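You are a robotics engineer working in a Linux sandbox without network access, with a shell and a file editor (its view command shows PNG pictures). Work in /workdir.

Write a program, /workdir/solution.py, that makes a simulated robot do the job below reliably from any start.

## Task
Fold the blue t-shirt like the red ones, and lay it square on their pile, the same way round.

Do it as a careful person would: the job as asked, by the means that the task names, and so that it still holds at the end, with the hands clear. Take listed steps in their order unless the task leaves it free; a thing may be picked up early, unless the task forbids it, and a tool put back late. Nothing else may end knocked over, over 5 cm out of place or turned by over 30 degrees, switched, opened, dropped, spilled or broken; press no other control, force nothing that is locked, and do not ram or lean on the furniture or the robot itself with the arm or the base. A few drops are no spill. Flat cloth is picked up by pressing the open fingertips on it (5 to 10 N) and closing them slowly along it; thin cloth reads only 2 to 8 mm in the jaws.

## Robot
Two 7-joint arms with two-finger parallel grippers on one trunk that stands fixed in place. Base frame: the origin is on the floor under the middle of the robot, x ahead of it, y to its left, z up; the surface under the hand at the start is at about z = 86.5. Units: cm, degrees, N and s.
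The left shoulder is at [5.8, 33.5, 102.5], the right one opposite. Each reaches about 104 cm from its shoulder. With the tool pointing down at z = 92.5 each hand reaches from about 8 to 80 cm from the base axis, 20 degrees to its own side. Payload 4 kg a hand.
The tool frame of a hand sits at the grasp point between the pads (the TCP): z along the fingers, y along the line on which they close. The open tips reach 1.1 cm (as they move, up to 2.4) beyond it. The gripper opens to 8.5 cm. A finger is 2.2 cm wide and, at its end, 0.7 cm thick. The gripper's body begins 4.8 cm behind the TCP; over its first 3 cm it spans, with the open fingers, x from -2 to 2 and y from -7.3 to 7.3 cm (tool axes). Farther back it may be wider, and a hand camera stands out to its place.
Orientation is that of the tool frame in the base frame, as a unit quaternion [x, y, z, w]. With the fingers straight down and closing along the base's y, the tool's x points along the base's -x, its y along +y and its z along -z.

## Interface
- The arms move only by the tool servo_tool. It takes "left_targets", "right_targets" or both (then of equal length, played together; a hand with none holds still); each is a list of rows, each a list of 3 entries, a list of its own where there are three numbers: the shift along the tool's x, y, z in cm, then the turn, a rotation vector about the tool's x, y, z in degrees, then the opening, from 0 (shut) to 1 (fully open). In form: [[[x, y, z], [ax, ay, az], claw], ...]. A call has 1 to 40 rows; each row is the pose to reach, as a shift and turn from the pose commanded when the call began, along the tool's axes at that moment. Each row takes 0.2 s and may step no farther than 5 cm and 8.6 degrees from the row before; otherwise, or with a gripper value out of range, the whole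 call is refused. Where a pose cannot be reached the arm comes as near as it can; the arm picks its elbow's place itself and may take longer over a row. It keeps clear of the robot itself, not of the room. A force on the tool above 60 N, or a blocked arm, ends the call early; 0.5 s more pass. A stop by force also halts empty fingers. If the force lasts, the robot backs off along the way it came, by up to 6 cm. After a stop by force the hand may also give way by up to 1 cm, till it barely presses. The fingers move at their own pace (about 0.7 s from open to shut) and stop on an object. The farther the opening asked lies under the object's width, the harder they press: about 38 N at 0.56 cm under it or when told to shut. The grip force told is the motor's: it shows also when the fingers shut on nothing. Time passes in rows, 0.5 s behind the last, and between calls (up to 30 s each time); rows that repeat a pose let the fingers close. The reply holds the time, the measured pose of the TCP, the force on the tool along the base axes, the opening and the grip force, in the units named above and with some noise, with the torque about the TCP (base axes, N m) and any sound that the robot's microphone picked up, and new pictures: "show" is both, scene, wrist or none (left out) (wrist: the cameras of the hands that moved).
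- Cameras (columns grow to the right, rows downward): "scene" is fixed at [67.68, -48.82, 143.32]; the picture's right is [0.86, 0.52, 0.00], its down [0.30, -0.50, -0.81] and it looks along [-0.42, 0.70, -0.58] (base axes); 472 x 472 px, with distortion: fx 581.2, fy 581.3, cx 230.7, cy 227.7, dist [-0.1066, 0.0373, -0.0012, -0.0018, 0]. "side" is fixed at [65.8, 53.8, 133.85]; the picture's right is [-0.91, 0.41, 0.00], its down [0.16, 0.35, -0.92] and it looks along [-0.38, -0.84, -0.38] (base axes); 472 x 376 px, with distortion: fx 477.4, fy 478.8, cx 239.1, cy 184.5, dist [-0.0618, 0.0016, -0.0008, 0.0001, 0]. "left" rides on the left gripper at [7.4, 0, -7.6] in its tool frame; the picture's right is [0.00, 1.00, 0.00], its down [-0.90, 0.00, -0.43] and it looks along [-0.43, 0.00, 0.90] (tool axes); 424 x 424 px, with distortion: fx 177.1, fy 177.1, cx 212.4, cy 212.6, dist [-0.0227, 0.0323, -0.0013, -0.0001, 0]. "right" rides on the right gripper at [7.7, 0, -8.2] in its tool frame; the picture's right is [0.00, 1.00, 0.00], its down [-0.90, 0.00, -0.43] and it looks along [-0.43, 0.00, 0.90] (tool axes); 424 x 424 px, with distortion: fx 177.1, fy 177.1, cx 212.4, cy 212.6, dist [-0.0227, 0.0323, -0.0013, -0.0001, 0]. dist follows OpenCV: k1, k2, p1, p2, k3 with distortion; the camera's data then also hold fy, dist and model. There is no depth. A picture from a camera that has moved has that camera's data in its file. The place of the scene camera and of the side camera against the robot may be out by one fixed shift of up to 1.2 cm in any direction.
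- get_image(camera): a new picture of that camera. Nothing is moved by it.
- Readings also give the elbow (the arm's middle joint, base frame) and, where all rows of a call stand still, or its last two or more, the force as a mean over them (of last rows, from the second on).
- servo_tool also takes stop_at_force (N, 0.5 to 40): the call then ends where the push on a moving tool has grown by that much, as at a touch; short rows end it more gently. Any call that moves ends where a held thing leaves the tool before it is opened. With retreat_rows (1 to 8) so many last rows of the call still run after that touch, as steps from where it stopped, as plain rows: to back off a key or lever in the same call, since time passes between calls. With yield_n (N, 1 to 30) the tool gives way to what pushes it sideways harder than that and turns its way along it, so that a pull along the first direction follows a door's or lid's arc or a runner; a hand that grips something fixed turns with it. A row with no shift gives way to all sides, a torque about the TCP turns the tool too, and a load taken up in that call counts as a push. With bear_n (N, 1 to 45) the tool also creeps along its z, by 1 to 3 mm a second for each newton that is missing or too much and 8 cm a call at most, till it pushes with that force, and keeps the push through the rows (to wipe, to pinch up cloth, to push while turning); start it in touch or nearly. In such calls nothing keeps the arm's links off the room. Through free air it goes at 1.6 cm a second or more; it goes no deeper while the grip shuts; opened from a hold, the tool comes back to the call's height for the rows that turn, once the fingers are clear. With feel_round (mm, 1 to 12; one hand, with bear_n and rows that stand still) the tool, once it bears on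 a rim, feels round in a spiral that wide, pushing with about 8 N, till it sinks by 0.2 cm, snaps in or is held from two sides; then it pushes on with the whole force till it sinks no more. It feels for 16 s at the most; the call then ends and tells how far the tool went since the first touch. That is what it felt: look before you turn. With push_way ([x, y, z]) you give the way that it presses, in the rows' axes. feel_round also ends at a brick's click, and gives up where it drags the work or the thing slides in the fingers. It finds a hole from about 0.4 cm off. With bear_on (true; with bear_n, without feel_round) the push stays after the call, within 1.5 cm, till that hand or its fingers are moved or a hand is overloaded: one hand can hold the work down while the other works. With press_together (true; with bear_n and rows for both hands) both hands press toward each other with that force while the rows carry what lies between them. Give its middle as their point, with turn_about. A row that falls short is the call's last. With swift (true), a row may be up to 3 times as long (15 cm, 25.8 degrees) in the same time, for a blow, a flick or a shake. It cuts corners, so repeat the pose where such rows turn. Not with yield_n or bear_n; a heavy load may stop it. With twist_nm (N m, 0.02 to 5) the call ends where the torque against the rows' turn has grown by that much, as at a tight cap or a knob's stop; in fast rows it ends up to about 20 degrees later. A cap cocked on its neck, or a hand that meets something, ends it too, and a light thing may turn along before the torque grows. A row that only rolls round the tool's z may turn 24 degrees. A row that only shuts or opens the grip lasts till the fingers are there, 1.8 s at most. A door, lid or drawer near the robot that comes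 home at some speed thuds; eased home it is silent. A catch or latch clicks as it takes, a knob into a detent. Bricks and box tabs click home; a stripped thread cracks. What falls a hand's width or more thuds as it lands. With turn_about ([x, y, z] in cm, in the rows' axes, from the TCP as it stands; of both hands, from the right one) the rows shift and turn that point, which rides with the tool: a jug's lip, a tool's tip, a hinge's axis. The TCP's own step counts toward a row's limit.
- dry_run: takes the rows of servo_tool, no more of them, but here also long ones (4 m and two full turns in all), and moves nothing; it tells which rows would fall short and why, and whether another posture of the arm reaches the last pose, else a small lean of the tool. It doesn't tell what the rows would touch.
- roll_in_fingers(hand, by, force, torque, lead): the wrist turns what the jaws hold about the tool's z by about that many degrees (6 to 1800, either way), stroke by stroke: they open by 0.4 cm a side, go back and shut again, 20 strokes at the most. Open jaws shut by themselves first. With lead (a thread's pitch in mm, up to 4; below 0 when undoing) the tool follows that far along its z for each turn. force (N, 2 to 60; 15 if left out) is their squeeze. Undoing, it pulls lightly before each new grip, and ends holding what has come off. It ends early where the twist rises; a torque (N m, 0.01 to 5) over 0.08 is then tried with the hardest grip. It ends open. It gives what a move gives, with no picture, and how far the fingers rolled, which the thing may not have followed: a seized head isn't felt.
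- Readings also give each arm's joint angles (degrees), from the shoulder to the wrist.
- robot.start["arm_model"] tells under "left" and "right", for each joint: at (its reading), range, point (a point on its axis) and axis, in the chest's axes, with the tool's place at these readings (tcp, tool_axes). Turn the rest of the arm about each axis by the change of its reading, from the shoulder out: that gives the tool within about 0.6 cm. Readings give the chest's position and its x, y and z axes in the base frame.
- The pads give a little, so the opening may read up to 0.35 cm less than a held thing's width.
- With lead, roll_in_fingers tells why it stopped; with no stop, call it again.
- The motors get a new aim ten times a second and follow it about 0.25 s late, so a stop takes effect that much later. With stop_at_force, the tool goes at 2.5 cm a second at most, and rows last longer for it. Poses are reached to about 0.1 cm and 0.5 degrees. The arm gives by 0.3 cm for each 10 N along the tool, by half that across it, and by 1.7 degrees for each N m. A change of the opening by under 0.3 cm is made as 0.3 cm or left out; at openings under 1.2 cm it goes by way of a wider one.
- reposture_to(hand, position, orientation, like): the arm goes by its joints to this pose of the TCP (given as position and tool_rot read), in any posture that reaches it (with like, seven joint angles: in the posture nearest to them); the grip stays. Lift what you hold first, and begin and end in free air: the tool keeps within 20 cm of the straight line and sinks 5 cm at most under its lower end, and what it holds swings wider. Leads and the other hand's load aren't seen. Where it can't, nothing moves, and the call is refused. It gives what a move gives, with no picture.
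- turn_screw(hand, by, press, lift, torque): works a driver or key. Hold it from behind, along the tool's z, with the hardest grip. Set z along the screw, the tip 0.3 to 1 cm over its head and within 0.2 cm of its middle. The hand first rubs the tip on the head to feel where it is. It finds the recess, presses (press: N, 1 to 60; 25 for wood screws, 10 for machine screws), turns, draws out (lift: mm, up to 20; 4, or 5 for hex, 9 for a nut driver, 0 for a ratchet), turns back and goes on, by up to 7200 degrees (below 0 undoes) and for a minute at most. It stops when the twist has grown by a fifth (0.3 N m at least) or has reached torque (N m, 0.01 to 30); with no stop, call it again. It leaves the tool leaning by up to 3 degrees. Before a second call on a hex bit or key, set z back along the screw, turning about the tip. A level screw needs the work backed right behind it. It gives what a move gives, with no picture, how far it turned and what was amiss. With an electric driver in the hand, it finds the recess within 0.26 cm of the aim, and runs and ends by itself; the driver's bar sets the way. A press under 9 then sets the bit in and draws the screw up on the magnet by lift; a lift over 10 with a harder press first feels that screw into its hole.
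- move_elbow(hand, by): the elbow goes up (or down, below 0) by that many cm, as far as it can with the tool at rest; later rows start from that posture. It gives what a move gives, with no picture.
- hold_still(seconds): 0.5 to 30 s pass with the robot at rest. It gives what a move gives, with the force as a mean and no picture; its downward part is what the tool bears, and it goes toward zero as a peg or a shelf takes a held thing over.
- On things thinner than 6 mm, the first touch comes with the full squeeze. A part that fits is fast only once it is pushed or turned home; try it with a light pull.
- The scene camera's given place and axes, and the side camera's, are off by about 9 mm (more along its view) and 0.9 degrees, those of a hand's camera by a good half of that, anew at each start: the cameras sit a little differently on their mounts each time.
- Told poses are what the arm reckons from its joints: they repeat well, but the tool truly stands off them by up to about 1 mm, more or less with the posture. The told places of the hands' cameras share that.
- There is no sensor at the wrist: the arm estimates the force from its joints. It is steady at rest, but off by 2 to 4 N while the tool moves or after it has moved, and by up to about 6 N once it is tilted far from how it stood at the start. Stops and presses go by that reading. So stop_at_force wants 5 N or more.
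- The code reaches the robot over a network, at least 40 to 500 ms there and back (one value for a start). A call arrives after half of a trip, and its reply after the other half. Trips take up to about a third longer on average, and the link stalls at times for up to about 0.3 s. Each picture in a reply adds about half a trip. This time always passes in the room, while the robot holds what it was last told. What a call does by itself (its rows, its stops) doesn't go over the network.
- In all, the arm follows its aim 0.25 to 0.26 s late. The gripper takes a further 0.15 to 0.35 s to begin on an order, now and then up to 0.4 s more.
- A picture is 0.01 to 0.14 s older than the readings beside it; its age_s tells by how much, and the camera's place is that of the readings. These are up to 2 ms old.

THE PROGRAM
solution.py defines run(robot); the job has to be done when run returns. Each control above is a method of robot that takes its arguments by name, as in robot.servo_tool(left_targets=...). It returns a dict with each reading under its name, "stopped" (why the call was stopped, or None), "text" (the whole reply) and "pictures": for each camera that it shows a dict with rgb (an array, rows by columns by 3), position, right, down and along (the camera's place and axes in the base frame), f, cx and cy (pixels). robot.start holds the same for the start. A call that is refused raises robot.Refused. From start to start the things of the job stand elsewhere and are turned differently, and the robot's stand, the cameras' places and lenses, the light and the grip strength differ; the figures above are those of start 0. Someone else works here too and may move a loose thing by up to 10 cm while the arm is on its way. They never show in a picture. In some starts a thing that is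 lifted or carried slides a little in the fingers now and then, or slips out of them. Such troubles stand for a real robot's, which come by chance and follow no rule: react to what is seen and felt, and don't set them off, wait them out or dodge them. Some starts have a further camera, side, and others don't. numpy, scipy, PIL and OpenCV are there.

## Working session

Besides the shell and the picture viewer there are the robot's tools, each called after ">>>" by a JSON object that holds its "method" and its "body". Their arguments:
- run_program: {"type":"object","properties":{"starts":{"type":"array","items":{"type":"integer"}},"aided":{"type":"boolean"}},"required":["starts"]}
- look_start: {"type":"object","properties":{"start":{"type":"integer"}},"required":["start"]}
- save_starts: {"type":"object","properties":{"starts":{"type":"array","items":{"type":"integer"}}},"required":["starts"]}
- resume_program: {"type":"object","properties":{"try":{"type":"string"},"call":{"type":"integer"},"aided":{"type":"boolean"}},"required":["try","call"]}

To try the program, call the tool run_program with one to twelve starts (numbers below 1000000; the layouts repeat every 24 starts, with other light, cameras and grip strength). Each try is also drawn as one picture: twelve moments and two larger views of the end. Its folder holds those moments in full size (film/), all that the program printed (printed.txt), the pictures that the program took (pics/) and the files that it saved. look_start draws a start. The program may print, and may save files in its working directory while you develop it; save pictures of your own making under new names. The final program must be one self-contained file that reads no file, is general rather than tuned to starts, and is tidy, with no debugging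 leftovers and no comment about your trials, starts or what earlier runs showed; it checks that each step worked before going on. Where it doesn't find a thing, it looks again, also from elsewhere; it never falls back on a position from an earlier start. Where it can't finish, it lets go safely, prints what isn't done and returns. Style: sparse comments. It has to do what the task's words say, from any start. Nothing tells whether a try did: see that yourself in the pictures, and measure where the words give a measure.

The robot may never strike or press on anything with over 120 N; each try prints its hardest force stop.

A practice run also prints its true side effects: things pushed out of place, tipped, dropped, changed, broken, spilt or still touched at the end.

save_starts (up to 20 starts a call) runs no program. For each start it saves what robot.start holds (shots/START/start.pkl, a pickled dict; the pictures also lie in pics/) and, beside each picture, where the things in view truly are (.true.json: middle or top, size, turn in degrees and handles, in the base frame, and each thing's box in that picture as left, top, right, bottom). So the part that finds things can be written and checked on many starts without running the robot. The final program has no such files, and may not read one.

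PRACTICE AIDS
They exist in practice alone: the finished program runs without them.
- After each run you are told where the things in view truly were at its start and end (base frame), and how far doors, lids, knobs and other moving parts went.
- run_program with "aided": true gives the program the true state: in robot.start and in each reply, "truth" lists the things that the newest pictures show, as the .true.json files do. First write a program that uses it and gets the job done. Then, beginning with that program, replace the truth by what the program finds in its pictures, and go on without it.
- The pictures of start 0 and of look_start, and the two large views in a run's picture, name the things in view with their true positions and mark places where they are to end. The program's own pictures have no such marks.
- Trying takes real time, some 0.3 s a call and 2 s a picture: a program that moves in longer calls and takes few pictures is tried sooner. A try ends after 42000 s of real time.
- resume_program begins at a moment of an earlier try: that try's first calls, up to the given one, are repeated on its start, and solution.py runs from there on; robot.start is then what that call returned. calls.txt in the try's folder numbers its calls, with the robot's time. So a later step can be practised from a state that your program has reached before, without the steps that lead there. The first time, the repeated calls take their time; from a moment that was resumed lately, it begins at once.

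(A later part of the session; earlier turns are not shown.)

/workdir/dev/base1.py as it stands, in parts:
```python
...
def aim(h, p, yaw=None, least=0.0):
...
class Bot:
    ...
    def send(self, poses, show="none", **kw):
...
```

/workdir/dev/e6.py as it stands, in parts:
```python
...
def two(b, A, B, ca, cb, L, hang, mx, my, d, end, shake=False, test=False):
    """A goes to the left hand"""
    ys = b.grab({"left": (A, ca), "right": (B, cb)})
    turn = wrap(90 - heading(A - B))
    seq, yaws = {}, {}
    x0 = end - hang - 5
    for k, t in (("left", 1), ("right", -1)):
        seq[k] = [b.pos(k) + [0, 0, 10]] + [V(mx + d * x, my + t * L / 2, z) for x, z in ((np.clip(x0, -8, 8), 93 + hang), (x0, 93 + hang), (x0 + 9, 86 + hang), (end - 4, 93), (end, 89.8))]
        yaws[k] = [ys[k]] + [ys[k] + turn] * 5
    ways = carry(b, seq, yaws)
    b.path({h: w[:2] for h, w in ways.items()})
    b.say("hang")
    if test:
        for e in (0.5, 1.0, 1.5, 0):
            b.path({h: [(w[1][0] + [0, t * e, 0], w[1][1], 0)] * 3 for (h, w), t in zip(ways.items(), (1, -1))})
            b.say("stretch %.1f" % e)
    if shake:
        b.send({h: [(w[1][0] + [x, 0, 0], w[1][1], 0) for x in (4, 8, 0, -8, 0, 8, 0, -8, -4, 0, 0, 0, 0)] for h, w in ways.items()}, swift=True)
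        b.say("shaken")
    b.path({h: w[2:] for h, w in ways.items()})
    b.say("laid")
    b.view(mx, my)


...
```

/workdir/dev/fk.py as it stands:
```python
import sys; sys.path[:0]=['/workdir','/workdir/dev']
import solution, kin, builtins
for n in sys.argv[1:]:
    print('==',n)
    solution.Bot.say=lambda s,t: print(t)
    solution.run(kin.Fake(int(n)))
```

```bash
cd /workdir/dev; python3 - <<'E'
s=open('e6.py').read()
s=s.replace("""        yaws[k] = [ys[k]] + [ys[k] + turn] * 5
""","""        seq[k][1][0] = np.clip(seq[k][1][0], 44, 48)
        yaws[k] = [ys[k]] + [ys[k] + turn] * 5
""")
s=s.replace("""b.send({h: [(w[1][0] + [x, 0, 0], w[1][1], 0) for x in""","""b.send({h: [(w[1][0] + [x, 0, 0], aim(h, w[1][0] + [x, 0, 0], yaws[h][1]), 0) for x in""")
open('e6.py','w').write(s)
E
cat base1.py vis1.py e6.py > ../solution.py; python3 fk.py 0 2 3 6 7 8 9 13 18 23 2>&1 | grep -v -E '^(view|at|pinched|laid|hang)' | head -150
```

```text
== 0
   reposture left 0.0 [ 20.   7.   0.  70.  -0. 102.   1.]
   reposture right 0.0 [ 17.   7.   0.  71.  -0. 102.   1.]
   [1] t11.5 n13 gap 43 l err 0.0 q[30, 20, 13, 63, 0, 83, -88] elb[19, 26, 142] r err 0.0 q[17, 15, 15, 70, -3, 80, -73] elb[17, -30, 143]
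   [2] t15.8 n17 gap 44 l err 0.0 q[15, 20, -10, 74, 10, 72, 34] elb[20, 30, 142] r err 0.0 q[2, 16, -6, 80, 4, 69, 51] elb[17, -33, 143]
   [3] t18.5 n9 gap 28 l err 0.0 q[38, 11, -7, 56, 12, 101, -41] elb[13, 28, 144] r err 0.0 q[18, 1, -7, 67, 7, 98, -24] elb[7, -33, 144]
   [4] t20.6 n6 gap 33 l err 0.0 q[10, -2, 13, 77, 1, 106, 4] elb[5, 34, 144]
   [5] t23.5 n10 gap 54 r err 0.0 q[16, 35, -5, 86, 4, 58, -22] elb[30, -27, 137]
   [6] t26.4 n10 gap 55 r err 0.0 q[16, 36, -5, 86, 4, 58, -22] elb[30, -27, 137]
   [7] t34.3 n35 gap 24 r err 0.0 q[1, 34, -5, 78, 3, 68, -7] elb[29, -33, 138]
   [8] t37.0 n9 gap 28 l err 0.0 q[36, 11, -9, 56, 13, 102, -41] elb[13, 29, 144] r err 0.0 q[14, 1, -12, 67, 7, 98, -24] elb[7, -33, 144]
   [9] t40.1 n11 gap 30 l err 0.0 q[16, 46, -5, 66, 4, 68, -16] elb[35, 25, 132] r err 0.0 q[3, 37, -4, 83, 3, 60, -13] elb[31, -32, 136]
   [10] t43.0 n10 gap 42 l err 0.0 q[16, 46, -5, 66, 4, 68, -16] elb[35, 25, 132] r err 0.0 q[3, 38, -4, 83, 3, 59, -13] elb[32, -32, 136]
   [11] t45.5 n8 gap 42 l err 0.0 q[19, 21, -6, 58, 2, 101, -24] elb[20, 29, 142] r err 0.0 q[3, 16, -6, 65, 2, 99, -9] elb[17, -33, 143]
   [12] t47.0 n3 gap 44 l err 0.0 q[18, 20, -6, 59, 2, 101, -23] elb[20, 29, 142] r err 0.0 q[3, 16, -6, 65, 2, 99, -8] elb[17, -33, 143]
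stretch 0.5
   [13] t48.5 n3 gap 45 l err 0.0 q[18, 20, -6, 59, 2, 101, -23] elb[20, 29, 142] r err 0.0 q[2, 16, -6, 65, 2, 99, -7] elb[17, -33, 143]
stretch 1.0
   [14] t50.0 n3 gap 46 l err 0.0 q[17, 20, -6, 60, 2, 101, -22] elb[20, 29, 142] r err 0.0 q[1, 16, -6, 66, 2, 99, -7] elb[17, -33, 143]
stretch 1.5
   [15] t51.5 n3 gap 43 l err 0.0 q[19, 21, -6, 58, 2, 101, -24] elb[20, 29, 142] r err 0.0 q[3, 16, -6, 65, 2, 99, -9] elb[17, -33, 143]
stretch 0.0
   [16] t55.4 n15 gap 43 l err 0.0 q[14, 57, -3, 33, 3, 90, -16] elb[40, 25, 126] r err 0.0 q[3, 52, -4, 43, 3, 85, -6] elb[39, -32, 128]
   [17] t58.5 n11 gap 28 l err 0.0 q[38, 11, -7, 56, 12, 101, -41] elb[13, 28, 144] r err 0.0 q[16, 1, -10, 67, 7, 98, -24] elb[7, -33, 144]
   [18] t62.0 n13 gap 29 l err 0.0 q[26, 39, -5, 80, 3, 61, -31] elb[30, 22, 135] r err 0.0 q[1, 53, -8, 52, 7, 75, 41] elb[39, -33, 128]
   [19] t64.9 n10 gap 37 l err 0.0 q[26, 39, -5, 80, 3, 61, -31] elb[30, 22, 135] r err 0.0 q[1, 53, -8, 52, 7, 75, 41] elb[40, -33, 128]
   [20] t68.0 n11 gap 37 l err 0.0 q[18, 18, -9, 47, 3, 107, -1] elb[19, 29, 142] r err 0.0 q[4, 15, -6, 52, 2, 107, 14] elb[16, -33, 143]
   [21] t73.5 n23 gap 41 l err 0.0 q[18, 21, -10, 101, 4, 59, -5] elb[20, 29, 142] r err 0.0 q[4, 16, -7, 107, 2, 57, 12] elb[18, -33, 143]
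   [22] t76.0 n8 gap 28 l err 0.0 q[34, 11, -11, 56, 13, 102, -41] elb[13, 29, 144] r err 0.0 q[14, 2, -12, 67, 7, 98, -24] elb[7, -33, 144]
   [23] t79.5 n13 gap 28 l err 0.0 q[17, 59, -14, 38, 12, 77, 19] elb[41, 23, 124] r err 0.1 q[9, 59, -9, 38, 7, 83, 31] elb[42, -28, 124]
   [24] t82.4 n10 gap 28 l err 0.0 q[17, 60, -14, 38, 12, 77, 19] elb[41, 23, 124] r err 0.0 q[9, 60, -9, 38, 7, 83, 31] elb[42, -28, 124]
   [25] t85.7 n12 gap 28 l err 0.0 q[22, 18, -19, 35, 9, 106, 10] elb[18, 29, 142] r err 0.0 q[10, 14, -13, 40, 4, 109, 25] elb[16, -32, 143]
   [26] t91.0 n22 gap 28 l err 0.0 q[16, 61, -14, 27, 13, 77, 22] elb[42, 23, 123] r err 0.0 q[8, 58, -9, 32, 8, 78, 32] elb[41, -28, 125]
   [27] t94.3 n12 gap 28 l err 0.0 q[35, 11, -11, 56, 13, 102, -41] elb[13, 29, 144] r err 0.0 q[18, 1, -8, 67, 7, 98, -24] elb[7, -33, 144]
== 2
   reposture left 0.0 [ 26.  10.   0.  67.  -0. 103.   1.]
   reposture right 0.0 [ 35.  15.   1.  60.  -0. 105.   1.]
   [1] t11.7 n14 gap 25 l err 0.0 q[26, 25, 19, 57, -6, 85, -79] elb[22, 26, 141] r err 0.0 q[24, 23, 24, 59, -9, 84, -73] elb[22, -26, 141]
   [2] t16.0 n17 gap 44 l err 0.0 q[12, 24, -6, 68, 7, 74, 42] elb[23, 30, 141] r err 0.0 q[10, 23, -1, 70, 3, 73, 49] elb[22, -31, 141]
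   [3] t18.7 n9 gap 28 l err 0.0 q[34, 12, 0, 54, 8, 100, -31] elb[14, 28, 144] r err 0.0 q[31, 9, 4, 59, 6, 99, -25] elb[12, -30, 144]
   [4] t20.8 n6 gap 32 l err 0.0 q[11, -2, 15, 77, 1, 106, 3] elb[5, 34, 144]
   [5] t23.9 n11 gap 46 r err 0.0 q[29, 52, 1, 54, -1, 75, -14] elb[35, -18, 129]
   [6] t26.8 n10 gap 46 r err 0.0 q[29, 52, 1, 54, -1, 74, -14] elb[35, -18, 128]
   [7] t34.5 n34 gap 24 r err 0.0 q[9, 40, 3, 66, -2, 74, -7] elb[33, -29, 135]
   [8] t37.2 n9 gap 28 l err 0.0 q[32, 13, -2, 54, 9, 100, -31] elb[14, 29, 144] r err 0.0 q[28, 9, 0, 58, 7, 99, -26] elb[12, -30, 144]
   [9] t40.3 n11 gap 30 l err 0.0 q[14, 50, 0, 57, 0, 73, -8] elb[38, 26, 130] r err 0.0 q[11, 43, 4, 71, -3, 66, -12] elb[34, -28, 133]
   [10] t43.2 n10 gap 42 l err 0.0 q[14, 50, 0, 57, 0, 73, -8] elb[38, 26, 129] r err 0.0 q[11, 44, 4, 71, -3, 66, -12] elb[35, -28, 133]
   [11] t45.9 n9 gap 42 l err 0.0 q[18, 18, 0, 62, 0, 100, -18] elb[19, 30, 142] r err 0.0 q[14, 17, 3, 64, -1, 99, -12] elb[18, -30, 143]
   [12] t47.4 n3 gap 44 l err 0.0 q[17, 18, 0, 62, 0, 100, -17] elb[19, 30, 142] r err 0.0 q[14, 16, 3, 64, -1, 99, -11] elb[18, -31, 143]
stretch 0.5
   [13] t48.9 n3 gap 45 l err 0.0 q[17, 18, 0, 62, 0, 100, -16] elb[18, 30, 143] r err 0.0 q[13, 16, 3, 64, -1, 99, -10] elb[18, -31, 143]
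stretch 1.0
   [14] t50.4 n3 gap 46 l err 0.0 q[16, 18, 1, 63, 0, 100, -16] elb[18, 30, 143] r err 0.0 q[13, 16, 3, 65, -1, 99, -10] elb[18, -31, 143]
stretch 1.5
   [15] t51.9 n3 gap 43 l err 0.0 q[18, 18, 0, 62, 0, 100, -18] elb[19, 30, 142] r err 0.0 q[14, 17, 3, 64, -1, 99, -12] elb[18, -30, 143]
stretch 0.0
   [16] t55.6 n14 gap 43 l err 0.0 q[11, 57, 2, 33, -2, 84, -10] elb[41, 26, 125] r err 0.0 q[9, 58, 4, 30, -4, 88, -7] elb[41, -28, 125]
   [17] t58.7 n11 gap 28 l err 0.0 q[34, 12, 0, 54, 8, 100, -31] elb[14, 28, 144] r err 0.0 q[30, 9, 2, 58, 7, 99, -26] elb[12, -30, 144]
   [18] t62.0 n12 gap 29 l err 0.0 q[23, 41, 1, 74, -1, 64, -22] elb[32, 22, 134] r err 0.2 q[12, 59, 18, 38, -16, 82, 47] elb[42, -26, 124]
   [19] t64.9 n10 gap 36 l err 0.0 q[23, 42, 1, 74, -1, 64, -22] elb[32, 22, 134] r err 0.0 q[12, 60, 18, 38, -16, 82, 47] elb[42, -26, 124]
   [20] t68.0 n11 gap 36 l err 0.0 q[17, 17, -3, 48, 1, 109, 5] elb[18, 30, 143] r err 0.0 q[29, 16, 26, 51, -8, 108, 16] elb[16, -28, 143]
   [21] t72.5 n18 gap 41 l err 0.0 q[11, 60, -1, 28, 1, 83, 13] elb[42, 27, 124] r err 0.0 q[14, 58, 23, 32, -21, 82, 22] elb[41, -25, 124]
   [22] t75.6 n11 gap 28 l err 0.0 q[34, 12, 1, 54, 8, 100, -31] elb[14, 28, 144] r err 0.0 q[51, 10, 31, 59, 0, 99, -21] elb[11, -28, 144]
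   [23] t78.5 n10 gap 26 l err 0.0 q[31, 32, 7, 93, -4, 55, -67] elb[25, 22, 138] r err 0.0 q[44, 32, 33, 97, -21, 57, -48] elb[23, -18, 138]
   [24] t81.4 n10 gap 27 l err 0.0 q[31, 32, 7, 93, -5, 55, -67] elb[26, 22, 138] r err 0.0 q[43, 33, 33, 98, -21, 56, -47] elb[23, -18, 138]
   [25] t84.5 n11 gap 28 l err 0.0 q[31, 16, 9, 37, -4, 108, -70] elb[16, 27, 143] r err 0.0 q[46, 14, 40, 42, -15, 107, -60] elb[14, -26, 143]
   [26] t90.8 n27 gap 27 l err 0.0 q[36, 21, 8, 99, -3, 60, -72] elb[19, 24, 142] r err 0.0 q[54, 22, 39, 103, -16, 60, -54] elb[16, -20, 141]
   [27] t93.3 n8 gap 26 l err 0.0 q[35, 12, 3, 54, 7, 100, -30] elb[14, 28, 144] r err 0.0 q[55, 10, 37, 59, -1, 99, -20] elb[11, -27, 144]
== 3
   reposture left 0.0 [ 22.   8.   0.  69.  -0. 103.   1.]
   reposture right 0.0 [ 30.  12.   0.  65.  -0. 103.   1.]
   [1] t11.7 n14 gap 32 l err 0.0 q[27, 10, 11, 76, 2, 79, -87] elb[13, 30, 144] r err 0.0 q[27, 9, 17, 78, 0, 79, -81] elb[12, -30, 144]
   [2] t16.0 n17 gap 44 l err 0.0 q[15, 11, -4, 86, 6, 69, 39] elb[14, 31, 144] r err 0.0 q[16, 9, 3, 88, 3, 68, 46] elb[13, -32, 144]
   [3] t18.7 n9 gap 28 l err 0.0 q[33, 2, -11, 67, 11, 100, -41] elb[7, 33, 144] r err 0.0 q[32, -2, -6, 71, 9, 99, -35] elb[5, -34, 144]
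   [4] t20.6 n5 gap 33 l err 0.0 q[11, -2, 15, 77, 1, 105, 3] elb[5, 34, 144]
   [5] t23.7 n11 gap 44 r err 0.0 q[27, 40, -6, 78, 4, 62, -4] elb[30, -21, 135]
   [6] t26.6 n10 gap 45 r err 0.0 q[27, 40, -6, 78, 5, 62, -4] elb[30, -21, 135]
   [7] t34.5 n35 gap 18 r err 0.0 q[10, 28, 0, 89, 0, 64, -10] elb[25, -30, 140]
   [8] t37.2 n9 gap 28 l err 0.0 q[32, 2, -11, 67, 11, 100, -41] elb[7, 33, 144] r err 0.0 q[28, -2, -10, 70, 9, 99, -35] elb[5, -34, 144]
   [9] t40.3 n11 gap 30 l err 0.0 q[14, 37, -2, 82, 2, 60, -12] elb[31, 27, 136] r err 0.0 q[12, 32, 2, 93, -1, 55, -15] elb[28, -29, 138]
   [10] t43.2 n10 gap 42 l err 0.0 q[14, 38, -2, 82, 2, 60, -12] elb[31, 27, 136] r err 0.0 q[12, 32, 2, 93, -1, 55, -15] elb[28, -29, 138]
   [11] t45.7 n8 gap 42 l err 0.0 q[17, 14, -2, 68, 1, 98, -19] elb[16, 31, 143] r err 0.0 q[14, 12, 0, 70, 0, 98, -14] elb[15, -31, 144]
   [12] t50.0 n17 gap 43 l err 0.0 q[14, 31, -1, 82, 1, 66, -15] elb[27, 28, 138] r err 0.0 q[12, 30, 1, 84, -1, 66, -10] elb[27, -29, 139]
   [13] t52.7 n9 gap 28 l err 0.0 q[34, 1, -9, 67, 11, 100, -41] elb[7, 33, 144] r err 0.0 q[30, -2, -7, 71, 9, 99, -35] elb[5, -34, 144]
   [14] t54.6 n5 gap 32 r err 0.0 q[13, -2, 16, 77, 1, 106, 3] elb[5, -34, 144]
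   [15] t57.5 n10 gap 46 l err 0.0 q[30, 22, -6, 111, 3, 47, -37] elb[20, 26, 142]
   [16] t60.4 n10 gap 47 l err 0.0 q[30, 22, -6, 111, 3, 47, -37] elb[20, 26, 141]
   [17] t65.1 n19 gap 47 l err 0.0 q[17, 58, -2, 32, 2, 80, -18] elb[40, 23, 125]
flipped
   [18] t68.4 n12 gap 28 l err 0.0 q[36, 1, -8, 67, 11, 100, -41] elb[7, 33, 145] r err 0.0 q[30, -2, -8, 71, 9, 99, -35] elb[5, -34, 144]
   [19] t72.1 n14 gap 23 l err 0.0 q[26, 59, 4, 39, -3, 75, -80] elb[39, 18, 124] r err 0.0 q[13, 43, -5, 73, 3, 65, 39] elb[34, -27, 134]
   [20] t75.0 n10 gap 23 l err 0.0 q[26, 59, 4, 39, -3, 74, -80] elb[39, 18, 124] r err 0.0 q[13, 43, -5, 73, 3, 65, 38] elb[34, -27, 133]
   [21] t78.3 n12 gap 23 l err 0.0 q[34, 14, 8, 43, -3, 108, -112] elb[15, 28, 143] r err 0.0 q[17, 12, -13, 46, 4, 107, 56] elb[14, -31, 144]
   [22] t83.4 n21 gap 25 l err 0.0 q[21, 59, 9, 29, -8, 89, -100] elb[40, 21, 124] r err 0.0 q[14, 59, -9, 28, 8, 91, 66] elb[41, -25, 124]
   [23] t86.9 n13 gap 25 l err 0.0 q[38, 1, -6, 67, 11, 100, -41] elb[7, 33, 145] r err 0.0 q[31, -2, -7, 71, 9, 99, -35] elb[5, -34, 144]
== 6
   reposture left 0.01 [ 32.  13.   1.  63.  -0. 104.   1.]
   reposture right 0.0 [ 22.   8.   0.  69.  -0. 103.   1.]
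   [1] t11.7 n14 gap 31 l err 0.0 q[38, 6, 12, 81, 5, 80, -97] elb[10, 30, 144] r err 0.0 q[18, 1, 9, 87, 2, 78, -79] elb[7, -33, 145]
   [2] t16.0 n17 gap 44 l err 0.0 q[29, 7, 2, 91, 7, 69, 31] elb[11, 31, 144] r err 0.0 q[16, 1, 8, 97, 2, 67, 51] elb[7, -33, 144]
   [3] t18.7 n9 gap 28 l err 0.0 q[47, 1, -9, 67, 13, 102, -52] elb[7, 33, 145] r err 0.0 q[21, -11, -11, 78, 6, 100, -31] elb[-1, -36, 144]
   [4] t20.8 n6 gap 33 l err 0.0 q[22, -3, 25, 77, 1, 106, 3] elb[5, 34, 144]
   [5] t23.7 n10 gap 50 r err 0.0 q[20, 22, -9, 111, 5, 48, -44] elb[21, -28, 141]
   [6] t26.6 n10 gap 51 r err 0.0 q[20, 23, -9, 111, 5, 47, -44] elb[21, -28, 141]
   [7] t34.5 n35 gap 18 r err 0.0 q[-2, 21, -9, 99, 4, 60, -9] elb[21, -34, 142]
   [8] t37.2 n9 gap 28 l err 0.0 q[46, 2, -10, 67, 13, 102, -52] elb[7, 33, 145] r err 0.0 q[7, -11, -21, 77, 3, 100, -27] elb[-2, -35, 144]
   [9] t40.3 n11 gap 30 l err 0.0 q[23, 34, 2, 90, -1, 57, -16] elb[28, 24, 138] r err 0.0 q[0, 26, -9, 104, 5, 50, -17] elb[24, -34, 140]
   [10] t43.2 n10 gap 42 l err 0.0 q[23, 34, 2, 90, -1, 56, -16] elb[28, 24, 137] r err 0.0 q[0, 27, -9, 104, 5, 50, -17] elb[25, -34, 140]
   [11] t45.7 n8 gap 42 l err 0.0 q[26, 15, 3, 67, -1, 99, -24] elb[16, 29, 143] r err 0.0 q[-1, 10, -11, 72, 2, 97, -10] elb[13, -34, 144]
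   [12] t50.2 n18 gap 43 l err 0.0 q[24, 27, 4, 90, -2, 63, -20] elb[24, 26, 140] r err 0.0 q[-1, 24, -11, 95, 5, 61, -12] elb[23, -34, 141]
   [13] t52.9 n9 gap 28 l err 0.0 q[49, 1, -7, 67, 13, 102, -52] elb[7, 33, 145] r err 0.0 q[6, -11, -21, 77, 3, 100, -27] elb[-2, -34, 144]
   [14] t54.6 n4 gap 32 r err 0.0 q[-3, -2, 1, 76, 0, 105, 4] elb[5, -34, 144]
   [15] t57.5 n10 gap 42 l err 0.0 q[42, 20, -2, 113, 1, 46, -45] elb[17, 24, 142]
   [16] t60.4 n10 gap 43 l err 0.0 q[42, 21, -2, 113, 1, 46, -45] elb[18, 23, 142]
   [17] t65.1 n19 gap 42 l err 0.0 q[23, 57, 2, 32, -2, 87, -21] elb[39, 20, 125]
flipped
   [18] t68.4 n12 gap 28 l err 0.0 q[51, 1, -5, 67, 13, 102, -52] elb[7, 33, 145] r err 0.0 q[8, -11, -20, 77, 3, 100, -27] elb[-2, -35, 144]
   [19] t72.1 n14 gap 23 l err 0.0 q[32, 58, 8, 40, -7, 78, -84] elb[37, 14, 125] r err 0.0 q[5, 36, -13, 86, 9, 59, 37] elb[31, -32, 137]
   [20] t75.0 n10 gap 23 l err 0.0 q[32, 58, 8, 40, -7, 78, -83] elb[37, 14, 124] r err 0.0 q[5, 37, -13, 86, 9, 58, 37] elb[31, -31, 136]
   [21] t78.1 n11 gap 23 l err 0.0 q[39, 18, 14, 38, -6, 104, -113] elb[16, 25, 142] r err 0.0 q[6, 14, -22, 43, 8, 108, 61] elb[16, -32, 143]
   [22] t81.6 n13 gap 26 l err 0.0 q[40, 18, 16, 38, -8, 104, -113] elb[16, 25, 142] r err 0.0 q[5, 15, -24, 43, 9, 108, 60] elb[16, -33, 143]
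shaken
   [23] t86.9 n22 gap 25 l err 0.0 q[58, 12, 11, 112, -3, 56, -130] elb[11, 26, 144] r err 0.0 q[4, 4, -29, 123, 2, 53, 49] elb[9, -33, 144]
   [24] t90.4 n13 gap 25 l err 0.0 q[61, 1, 5, 68, 12, 102, -52] elb[7, 32, 145] r err 0.0 q[-15, -13, -34, 77, -2, 100, -20] elb[-4, -31, 143]
== 7
   reposture left 0.0 [ 19.   7.   0.  70.  -0. 102.   1.]
   reposture right 0.0 [ 27.  10.   0.  67.  -0. 103.   1.]
   [1] t11.5 n13 gap 37 l err 0.0 q[24, 24, 15, 58, -3, 85, -81] elb[22, 26, 141] r err 0.0 q[22, 22, 20, 60, -6, 84, -75] elb[21, -27, 141]
   [2] t15.8 n17 gap 44 l err 0.0 q[10, 24, -9, 69, 9, 74, 40] elb[23, 31, 141] r err 0.0 q[8, 22, -4, 71, 5, 72, 48] elb[22, -31, 142]
   [3] t18.5 n9 gap 28 l err 0.0 q[31, 12, -4, 55, 10, 101, -32] elb[14, 29, 144] r err 0.0 q[28, 9, 0, 59, 7, 99, -26] elb[12, -30, 144]
   [4] t20.6 n6 gap 32 l err 0.0 q[8, -2, 12, 76, 0, 106, 4] elb[5, 34, 144]
   [5] t23.9 n12 gap 45 r err 0.0 q[27, 58, -5, 42, 5, 81, 4] elb[38, -17, 125]
   [6] t26.8 n10 gap 46 r err 0.0 q[27, 58, -5, 41, 5, 81, 4] elb[38, -17, 125]
   [7] t34.5 n34 gap 24 r err 0.0 q[7, 39, -1, 67, 0, 73, -8] elb[32, -30, 135]
   [8] t37.2 n9 gap 28 l err 0.0 q[30, 12, -6, 55, 10, 101, -33] elb[14, 29, 144] r err 0.0 q[25, 9, -4, 59, 8, 99, -27] elb[12, -31, 144]
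   [9] t40.3 n11 gap 30 l err 0.0 q[13, 50, -3, 58, 3, 72, -10] elb[37, 27, 130] r err 0.0 q[9, 43, 1, 72, 0, 65, -13] elb[34, -29, 134]
   [10] t43.2 n10 gap 42 l err 0.0 q[12, 50, -3, 58, 3, 72, -10] elb[38, 27, 130] r err 0.0 q[9, 43, 1, 72, 0, 65, -13] elb[34, -29, 133]
   [11] t45.9 n9 gap 42 l err 0.0 q[15, 18, -4, 61, 1, 100, -19] elb[19, 30, 142] r err 0.0 q[11, 17, -1, 64, 0, 99, -12] elb[18, -31, 143]
   [12] t50.8 n20 gap 43 l err 0.0 q[15, 26, -4, 91, 2, 62, -19] elb[24, 29, 140] r err 0.0 q[11, 25, -1, 94, 0, 62, -12] elb[23, -30, 141]
   [13] t53.3 n8 gap 28 l err 0.0 q[29, 12, -7, 55, 10, 101, -33] elb[14, 29, 144] r err 0.0 q[24, 9, -5, 59, 8, 99, -27] elb[12, -31, 144]
   [14] t57.2 n15 gap 26 l err 0.0 q[16, 31, -4, 95, 2, 54, -21] elb[27, 28, 139] r err 0.0 q[28, 58, 8, 41, -7, 74, -112] elb[38, -17, 125]
   [15] t60.1 n10 gap 27 l err 0.0 q[16, 31, -4, 95, 2, 54, -21] elb[27, 28, 138] r err 0.0 q[28, 58, 8, 42, -7, 73, -112] elb[38, -17, 125]
   [16] t63.4 n12 gap 26 l err 0.0 q[21, 17, -13, 35, 6, 108, 15] elb[18, 29, 143] r err 0.0 q[32, 13, 17, 41, -6, 106, -153] elb[14, -28, 144]
   [17] t66.9 n13 gap 29 l err 0.0 q[20, 17, -14, 35, 6, 108, 14] elb[18, 29, 143] r err 0.0 q[34, 13, 21, 41, -8, 107, -153] elb[14, -28, 143]
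shaken
   [18] t72.0 n21 gap 28 l err 0.0 q[13, 60, -10, 31, 9, 68, 26] elb[42, 25, 124] r err 0.0 q[17, 59, 20, 32, -19, 71, -141] elb[41, -23, 124]
   [19] t76.7 n19 gap 28 l err 0.0 q[31, 12, -4, 55, 10, 101, -32] elb[14, 29, 144] r err 0.0 q[27, 9, -1, 59, 7, 99, -26] elb[12, -31, 144]
   [20] t80.8 n16 gap 23 l err 0.0 q[34, 32, 8, 92, -5, 56, -114] elb[25, 21, 138] r err 0.0 q[30, 30, 9, 96, -6, 54, -108] elb[25, -23, 139]
   [21] t83.7 n10 gap 24 l err 0.0 q[34, 33, 8, 92, -6, 55, -113] elb[25, 21, 138] r err 0.0 q[30, 31, 9, 97, -6, 53, -108] elb[25, -23, 139]
   [22] t86.6 n10 gap 25 l err 0.0 q[34, 17, 11, 39, -5, 106, -116] elb[16, 27, 143] r err 0.0 q[30, 15, 12, 40, -5, 108, -111] elb[16, -28, 143]
```

```bash
cd /workdir/dev; cat kin.py
```

```text
import numpy as np, pickle
from scipy.spatial.transform import Rotation as Rot
class Arm:
    def __init__(s, m, chest):
        s.at=np.array(m['at']); s.rng=np.array(m['range']); s.pt=np.array(m['point'])+chest; s.ax=np.array(m['axis']); s.ax/=np.linalg.norm(s.ax,axis=1)[:,None]
        s.tcp=np.array(m['tcp'])+chest; s.R=np.array(m['tool_axes']).T
    def fk(s,q):
        R=np.eye(3); t=np.zeros(3); P=[];A=[]
        for i in range(7):
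            p=R@s.pt[i]+t; a=R@s.ax[i]; P.append(p); A.append(a)
            Q=Rot.from_rotvec(a*np.radians(q[i]-s.at[i])).as_matrix()
            R=Q@R; t=Q@(t-p)+p
        return R@s.tcp+t, R@s.R, np.array(P), np.array(A)
    def ik(s,q,p,R,it=30):
        q=np.array(q,float)
        for _ in range(it):
            t,Q,P,A=s.fk(q)
            e=np.r_[p-t,20*Rot.from_matrix(R@Q.T).as_rotvec()]
            if np.linalg.norm(e)<0.02: break
            J=np.vstack([np.cross(A,t-P).T,20*A.T])
            for k in range(3):
                d=np.degrees(J.T@np.linalg.solve(J@J.T+0.5*np.eye(6),e))
                bad=((q+d<s.rng[:,0]+2)&(d<0))|((q+d>s.rng[:,1]-2)&(d>0))
                if not bad.any(): break
                J[:,bad]=0
            d*=min(1,10/(np.abs(d).max()+1e-9)); q=np.clip(q+d,s.rng[:,0]+2,s.rng[:,1]-2)
        return q,np.linalg.norm(e)
class Refused(Exception): pass
class Fake:
    """kinematics only stand-in, to catch slips in the code before a slow try"""
    Refused=Refused
    def __init__(s,n,verbose=True):
        import json,glob
        s.start=pickle.load(open(f'/workdir/shots/{n}/start.pkl','rb'))
        T={}
        for f in glob.glob(f'/workdir/shots/{n}/pics/*.true.json'):
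            for t in json.load(open(f))['things']: T[(t['name'],tuple(t['centre']))]=t
        s.start['truth']=list(T.values())
        s.s=dict(s.start); s.v=verbose
        s.arm={h:Arm(s.start['arm_model'][h],np.array(s.start['chest position'])) for h in('left','right')}
        s.q={h:s.arm[h].at.copy() for h in s.arm}; s.n=0
    def out(s):
        for h in s.arm:
            p,R,P,A=s.arm[h].fk(s.q[h]); s.s[h+'_position']=p.round(2).tolist(); s.s[h+'_tool_rot']=Rot.from_matrix(R).as_quat().tolist(); s.s[h+'_joint angles']=s.q[h].round(1).tolist(); s.s[h+'_elbow']=P[3].round(1).tolist()
        return dict(s.s)
    def gap(s):
        pts=[]
        for h in s.arm:
            p,R,P,A=s.arm[h].fk(s.q[h]); ch=[P[1],P[3],P[5],p-6*R[:,2]]
            pts.append(np.vstack([np.linspace(a,b,10) for a,b in zip(ch,ch[1:])]))
        return np.linalg.norm(pts[0][:,None]-pts[1][None],axis=2).min()
    def servo_tool(s,show=None,swift=False,**kw):
        s.n+=1; k=3 if swift else 1; worst={}; g=99
        st={h:s.arm[h].fk(s.q[h])[:2] for h in s.arm}; n=0
        hs=[h for h in s.arm if kw.get(h+'_targets')]
        n=len(kw[hs[0]+'_targets']); assert 1<=n<=40 and all(len(kw[h+'_targets'])==n for h in hs)
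        for i in range(n):
            for h in hs:
                rows=kw[h+'_targets']; r=rows[i]; pr=rows[i-1] if i else [[0,0,0],[0,0,0],0]
                d=np.linalg.norm(np.subtract(r[0],pr[0])); rv=(Rot.from_rotvec(pr[1],degrees=True).inv()*Rot.from_rotvec(r[1],degrees=True)).as_rotvec(degrees=True)
                a=np.linalg.norm(rv)
                if d>5*k or a>(24 if (np.linalg.norm(rv[:2])<0.05 and d<0.01) else 8.6*k) or not 0<=r[2]<=1: raise Refused(f'row {i} {d} {a}')
                p0,R0=st[h]
                s.q[h],e=s.arm[h].ik(s.q[h],p0+R0@r[0],R0@Rot.from_rotvec(r[1],degrees=True).as_matrix())
                worst[h]=max(worst.get(h,0),e)
                s.s[h+'_opening']=max(0.4,8.5*r[2])
            g=min(g,s.gap())
        s.s['t']=round(s.s['t']+0.2*n+0.9,1)
        o=s.out()
        if s.v: print('   [%d] t%.1f n%d gap %.0f'%(s.n,s.s['t'],n,g),*[f"{h[0]} err {worst[h]:.1f} q{s.q[h].round().astype(int).tolist()} elb{np.round(s.s[h+'_elbow']).astype(int).tolist()}" for h in hs])
        return o
    def get_image(s,camera): return s.out()
    def dry_run(s,**kw): return s.out()
    def hold_still(s,seconds): s.s['t']+=seconds; return s.out()
    def reposture_to(s,hand,position,orientation,like=None):
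        s.q[hand],e=s.arm[hand].ik(like if like is not None else s.q[hand],np.array(position),Rot.from_quat(orientation).as_matrix(),200)
        if s.v: print('   reposture',hand,round(e,2),s.q[hand].round())
        s.s['t']+=4
        return s.out()
```

```bash
cd /workdir/dev; python3 fk.py 7 8 9 13 18 23 2>&1 | awk '/^==/{print} /gap/{g=$5; bad=(g<16); for(i=1;i<=NF;i++) if($i=="err" && $(i+1)>0.5) bad=1; if(bad) print}' | cut -c1-170
```

```text
== 7
== 8
== 9
== 13
== 18
== 23
```

>>> {"method": "run_program", "body": {"starts": [0,2,3,6,7,8,9,13,18,23], "aided": true}}

```text
start 0: the program ran to its end; ended at 106 s after 29 calls; force stops 0; side effects: none; picture: runs/008_start0/film.png
truly, at the start (base frame, cm): small blue t-shirt middle [54.0, -6.5, 90.0], its own corners (two of the hem, then the upper outer ends) [[58.6, -6.8, 86.8], [54.7, -5.4, 86.6], [50.9, 1.5, 86.6], [54.0, -16.9, 86.6]], the middle of its top edge [48.5, -6.9, 87.1], 21% lying open
truly, at the end (base frame, cm): small blue t-shirt middle [66.3, -4.6, 87.5], its own corners (two of the hem, then the upper outer ends) [[80.1, -21.4, 87.6], [79.8, 8.2, 87.2], [80.4, 7.4, 87.7], [47.6, -16.4, 86.6]], the middle of its top edge [57.5, 6.5, 86.7], 60% lying open

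start 2: the program ran to its end; ended at 117 s after 29 calls; force stops 0; side effects: none; picture: runs/008_start2/film.png
truly, at the start (base frame, cm): small blue t-shirt middle [59.3, 6.6, 90.0], its own corners (two of the hem, then the upper outer ends) [[63.9, 7.3, 86.8], [59.8, 7.8, 86.6], [54.4, 13.6, 86.6], [61.8, -3.6, 86.6]], the middle of its top edge [54.1, 4.9, 87.1], 21% lying open
truly, at the end (base frame, cm): small blue t-shirt middle [63.2, -2.7, 86.9], its own corners (two of the hem, then the upper outer ends) [[41.5, -17.1, 86.7], [42.2, 12.6, 86.7], [73.0, 14.1, 86.6], [73.2, -17.7, 86.6]], the middle of its top edge [83.1, -3.2, 86.7], 95% lying open
truly, parts that move: top left linen drawer slides from 0 (shut) to 328 (open) mm: 0 at the start, 0 to 0 on the way, 0 at the end

start 3: the program ran to its end; ended at 107 s after 25 calls; force stops 1, the hardest at 111 N; side effects: none; picture: runs/008_start3/film.png
truly, at the start (base frame, cm): small blue t-shirt middle [48.2, 3.1, 90.0], its own corners (two of the hem, then the upper outer ends) [[52.4, 5.0, 86.8], [48.3, 4.4, 86.6], [41.5, 8.4, 86.6], [53.4, -6.0, 86.6]], the middle of its top edge [43.6, 0.0, 87.1], 21% lying open
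truly, at the end (base frame, cm): small blue t-shirt middle [61.0, -2.1, 87.3], its own corners (two of the hem, then the upper outer ends) [[40.3, -13.5, 87.0], [44.4, 14.2, 86.9], [66.1, 18.7, 87.3], [64.4, -18.2, 89.2]], the middle of its top edge [66.7, -2.4, 87.1], 71% lying open
stopped: stopped in row 22 (left hand): the force on the tool passed its limit at 111 N (the readings are from after the stop); the commanded pose is now the measured one

start 6: the program ran to its end; ended at 97 s after 26 calls; force stops 0; side effects: none; picture: runs/008_start6/film.png
truly, at the start (base frame, cm): small blue t-shirt middle [42.4, -5.9, 90.0], its own corners (two of the hem, then the upper outer ends) [[46.8, -7.2, 86.8], [43.3, -5.0, 86.6], [41.0, 2.5, 86.6], [40.2, -16.1, 86.6]], the middle of its top edge [36.9, -5.1, 87.1], 21% lying open
truly, at the end (base frame, cm): small blue t-shirt middle [36.4, -2.6, 87.5], its own corners (two of the hem, then the upper outer ends) [[51.5, 4.9, 87.8], [40.0, 10.7, 86.8], [35.7, 13.1, 87.4], [37.0, -26.5, 86.9]], the middle of its top edge [25.0, -6.8, 86.7], 55% lying open
truly, parts that move: top left linen drawer slides from 0 (shut) to 328 (open) mm: 0 at the start, 0 to 0 on the way, 0 at the end; upper left linen drawer slides from 0 (shut) to 328 (open) mm: 0 at the start, 0 to 0 on the way, 0 at the end

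start 7: the program ran to its end; ended at 115 s after 26 calls; force stops 0; side effects: none; picture: runs/008_start7/film.png
truly, at the start (base frame, cm): small blue t-shirt middle [58.6, 7.2, 90.0], its own corners (two of the hem, then the upper outer ends) [[62.6, 9.5, 86.8], [58.6, 8.5, 86.6], [51.6, 11.9, 86.6], [64.6, -1.4, 86.6]], the middle of its top edge [54.3, 3.7, 87.1], 21% lying open
truly, at the end (base frame, cm): small blue t-shirt middle [61.8, -14.2, 88.1], its own corners (two of the hem, then the upper outer ends) [[77.9, -17.4, 87.2], [84.0, -12.5, 87.0], [69.9, -9.8, 86.6], [50.2, -19.3, 86.6]], the middle of its top edge [48.5, -9.7, 86.9], 38% lying open
truly, parts that move: top left linen drawer slides from 0 (shut) to 328 (open) mm: 0 at the start, 0 to 0 on the way, 0 at the end; upper left linen drawer slides from 0 (shut) to 328 (open) mm: 0 at the start, 0 to 0 on the way, 0 at the end
stopped: stopped in row 10 (left hand): the held thing left the tool; the commanded pose is now the measured one

start 8: the program ran to its end; ended at 121 s after 27 calls; force stops 0; side effects: none; picture: runs/008_start8/film.png
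truly, at the start (base frame, cm): small blue t-shirt middle [56.5, 1.7, 90.0], its own corners (two of the hem, then the upper outer ends) [[61.1, 2.3, 86.8], [57.0, 2.9, 86.6], [51.8, 8.8, 86.6], [58.7, -8.5, 86.6]], the middle of its top edge [51.2, 0.1, 87.1], 20% lying open; top left linen drawer middle [56.8, -7.5, 69.2], slid to 0.0 (shut 0.0, open 32.8)
truly, at the end (base frame, cm): small blue t-shirt middle [69.9, -3.1, 87.1], its own corners (two of the hem, then the upper outer ends) [[50.1, -19.9, 88.4], [47.0, 9.6, 87.0], [77.6, 20.1, 87.5], [74.7, -21.0, 87.8]], the middle of its top edge [86.3, -2.9, 86.7], 85% lying open
truly, parts that move: top left linen drawer slides from 0 (shut) to 328 (open) mm: 0 at the start, 0 to 0 on the way, 0 at the end

start 9: the program crashed; ended at 94 s after 24 calls; force stops 1, the hardest at 99 N; side effects: child tee is still touched; picture: runs/008_start9/film.png
truly, at the start (base frame, cm): small blue t-shirt middle [51.3, -3.5, 90.0], its own corners (two of the hem, then the upper outer ends) [[55.8, -2.2, 86.8], [51.7, -2.2, 86.6], [45.7, 3.0, 86.6], [54.8, -13.3, 86.6]], the middle of its top edge [46.3, -5.7, 87.1], 21% lying open
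truly, at the end (base frame, cm): small blue t-shirt middle [52.4, -21.3, 88.0], its own corners (two of the hem, then the upper outer ends) [[47.1, -16.8, 86.6], [59.4, -2.0, 95.0], [31.7, -11.0, 85.5], [62.9, -45.8, 88.0]], the middle of its top edge [40.5, -35.0, 86.7], 69% lying open; top left linen drawer middle [51.8, -12.5, 69.2], slid to 0.0 (shut 0.0, open 32.8); folded red t-shirt middle [51.4, -58.5, 87.5], turned -93.0 degrees; folded red t-shirt middle [50.3, -58.9, 89.6], turned -91.0 degrees
truly, parts that move: top left linen drawer slides from 0 (shut) to 328 (open) mm: 0 at the start, 0 to 0 on the way, 0 at the end; upper left linen drawer slides from 0 (shut) to 328 (open) mm: 0 at the start, 0 to 0 on the way, 0 at the end
stopped: stopped in row 22 (left hand): the force on the tool passed its limit at 99 N (the readings are from after the stop); the commanded pose is now the measured one
stopped: stopped in row 3 (right hand): the held thing left the tool; the commanded pose is now the measured one
Traceback (most recent call last):
  File "solution.py", line 392, in run
    pair(H0, H1, 1.3 * (u + up), 1.3 * (up - u), 27, 40, mx, my, -1 if alt else 1, 20, shake=True)
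    ~~~~^^^^^^^^^^^^^^^^^^^^^^^^^^^^^^^^^^^^^^^^^^^^^^^^^^^^^^^^^^^^^^^^^^^^^^^^^^^^^^^^^^^^^^^^^^
  File "solution.py", line 358, in pair
    two(b, A, B, heading(ia), heading(ib), L or np.linalg.norm(A - B) + 0.7, *a, **k)
    ~~~^^^^^^^^^^^^^^^^^^^^^^^^^^^^^^^^^^^^^^^^^^^^^^^^^^^^^^^^^^^^^^^^^^^^^^^^^^^^^^
  File "solution.py", line 318, in two
    b.send({h: [(w[1][0] + [x, 0, 0], aim(h, w[1][0] + [x, 0, 0], yaws[h][1]), 0) for x in (4, 8, 0, -8, 0, 8, 0, -8, -4, 0, 0, 0, 0)] for h, w in ways.items()}, swift=True)
    ~~~~~~^^^^^^^^^^^^^^^^^^^^^^^^^^^^^^^^^^^^^^^^^^^^^^^^^^^^^^^^^^^^^^^^^^^^^^^^^^^^^^^^^^^^^^^^^^^^^^^^^^^^^^^^^^^^^^^^^^^^^^^^^^^^^^^^^^^^^^^^^^^^^^^^^^^^^^^^^^^^^^^^^^^
  File "solution.py", line 84, in send
    r = self.take(self.robot.servo_tool(**args, show=show if i + 40 >= n else "none", **kw))
                  ~~~~~~~~~~~~~~~~~~~~~^^^^^^^^^^^^^^^^^^^^^^^^^^^^^^^^^^^^^^^^^^^^^^^^^^^^
Refused: row 1 steps farther than a row can; nothing moved

start 13: the program ran to its end; ended at 107 s after 26 calls; force stops 0; side effects: none; picture: runs/008_start13/film.png
truly, at the start (base frame, cm): small blue t-shirt middle [46.3, -6.3, 90.0], its own corners (two of the hem, then the upper outer ends) [[50.9, -6.9, 86.8], [47.1, -5.3, 86.6], [43.6, 1.8, 86.6], [45.7, -16.8, 86.6]], the middle of its top edge [40.8, -6.4, 87.1], 21% lying open; folded red t-shirt middle [39.5, -59.0, 89.6], turned -89.0 degrees; folded red t-shirt middle [40.5, -58.5, 87.5], turned -91.0 degrees; top left linen drawer middle [41.8, -12.5, 69.2], slid to 0.0 (shut 0.0, open 32.8)
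truly, at the end (base frame, cm): small blue t-shirt middle [39.1, -3.7, 87.5], its own corners (two of the hem, then the upper outer ends) [[27.1, -20.1, 86.7], [31.0, 5.2, 86.7], [25.5, 7.6, 86.6], [60.9, -15.7, 86.8]], the middle of its top edge [43.6, -5.8, 87.5], 53% lying open
truly, parts that move: top left linen drawer slides from 0 (shut) to 328 (open) mm: 0 at the start, 0 to 0 on the way, 0 at the end

start 18: the program ran to its end; ended at 113 s after 27 calls; force stops 0; side effects: none; picture: runs/008_start18/film.png
truly, at the start (base frame, cm): small blue t-shirt middle [57.6, -4.8, 90.0], its own corners (two of the hem, then the upper outer ends) [[62.1, -3.8, 86.8], [57.9, -3.5, 86.6], [52.3, 1.9, 86.6], [60.6, -14.8, 86.6]], the middle of its top edge [52.4, -6.8, 87.1], 21% lying open; top left linen drawer middle [51.8, -12.5, 69.2], slid to 0.0 (shut 0.0, open 32.8)
truly, at the end (base frame, cm): small blue t-shirt middle [57.4, -7.2, 87.0], its own corners (two of the hem, then the upper outer ends) [[79.0, -21.6, 87.2], [78.5, 6.6, 87.7], [49.1, 10.9, 86.6], [50.0, -23.9, 86.6]], the middle of its top edge [37.3, -7.3, 86.7], 93% lying open
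truly, parts that move: top left linen drawer slides from 0 (shut) to 328 (open) mm: 0 at the start, 0 to 0 on the way, 0 at the end; upper left linen drawer slides from 0 (shut) to 328 (open) mm: 0 at the start, 0 to 0 on the way, 0 at the end

start 23: the program ran to its end; ended at 110 s after 27 calls; force stops 0; side effects: none; picture: runs/008_start23/film.png
truly, at the start (base frame, cm): small blue t-shirt middle [52.6, 17.4, 90.0], its own corners (two of the hem, then the upper outer ends) [[57.0, 16.1, 86.8], [53.5, 18.3, 86.6], [51.2, 25.8, 86.6], [50.3, 7.2, 86.6]], the middle of its top edge [47.1, 18.2, 87.1], 20% lying open
truly, at the end (base frame, cm): small blue t-shirt middle [67.2, -13.2, 87.9], its own corners (two of the hem, then the upper outer ends) [[71.1, -7.3, 86.7], [86.4, -12.1, 86.6], [85.2, -18.3, 87.4], [42.1, -10.4, 87.1]], the middle of its top edge [67.8, -8.6, 87.2], 38% lying open
truly, parts that move: top left linen drawer slides from 0 (shut) to 328 (open) mm: 0 at the start, 0 to 0 on the way, 0 at the end; upper left linen drawer slides from 0 (shut) to 328 (open) mm: 0 at the start, 0 to 0 on the way, 0 at the end
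```

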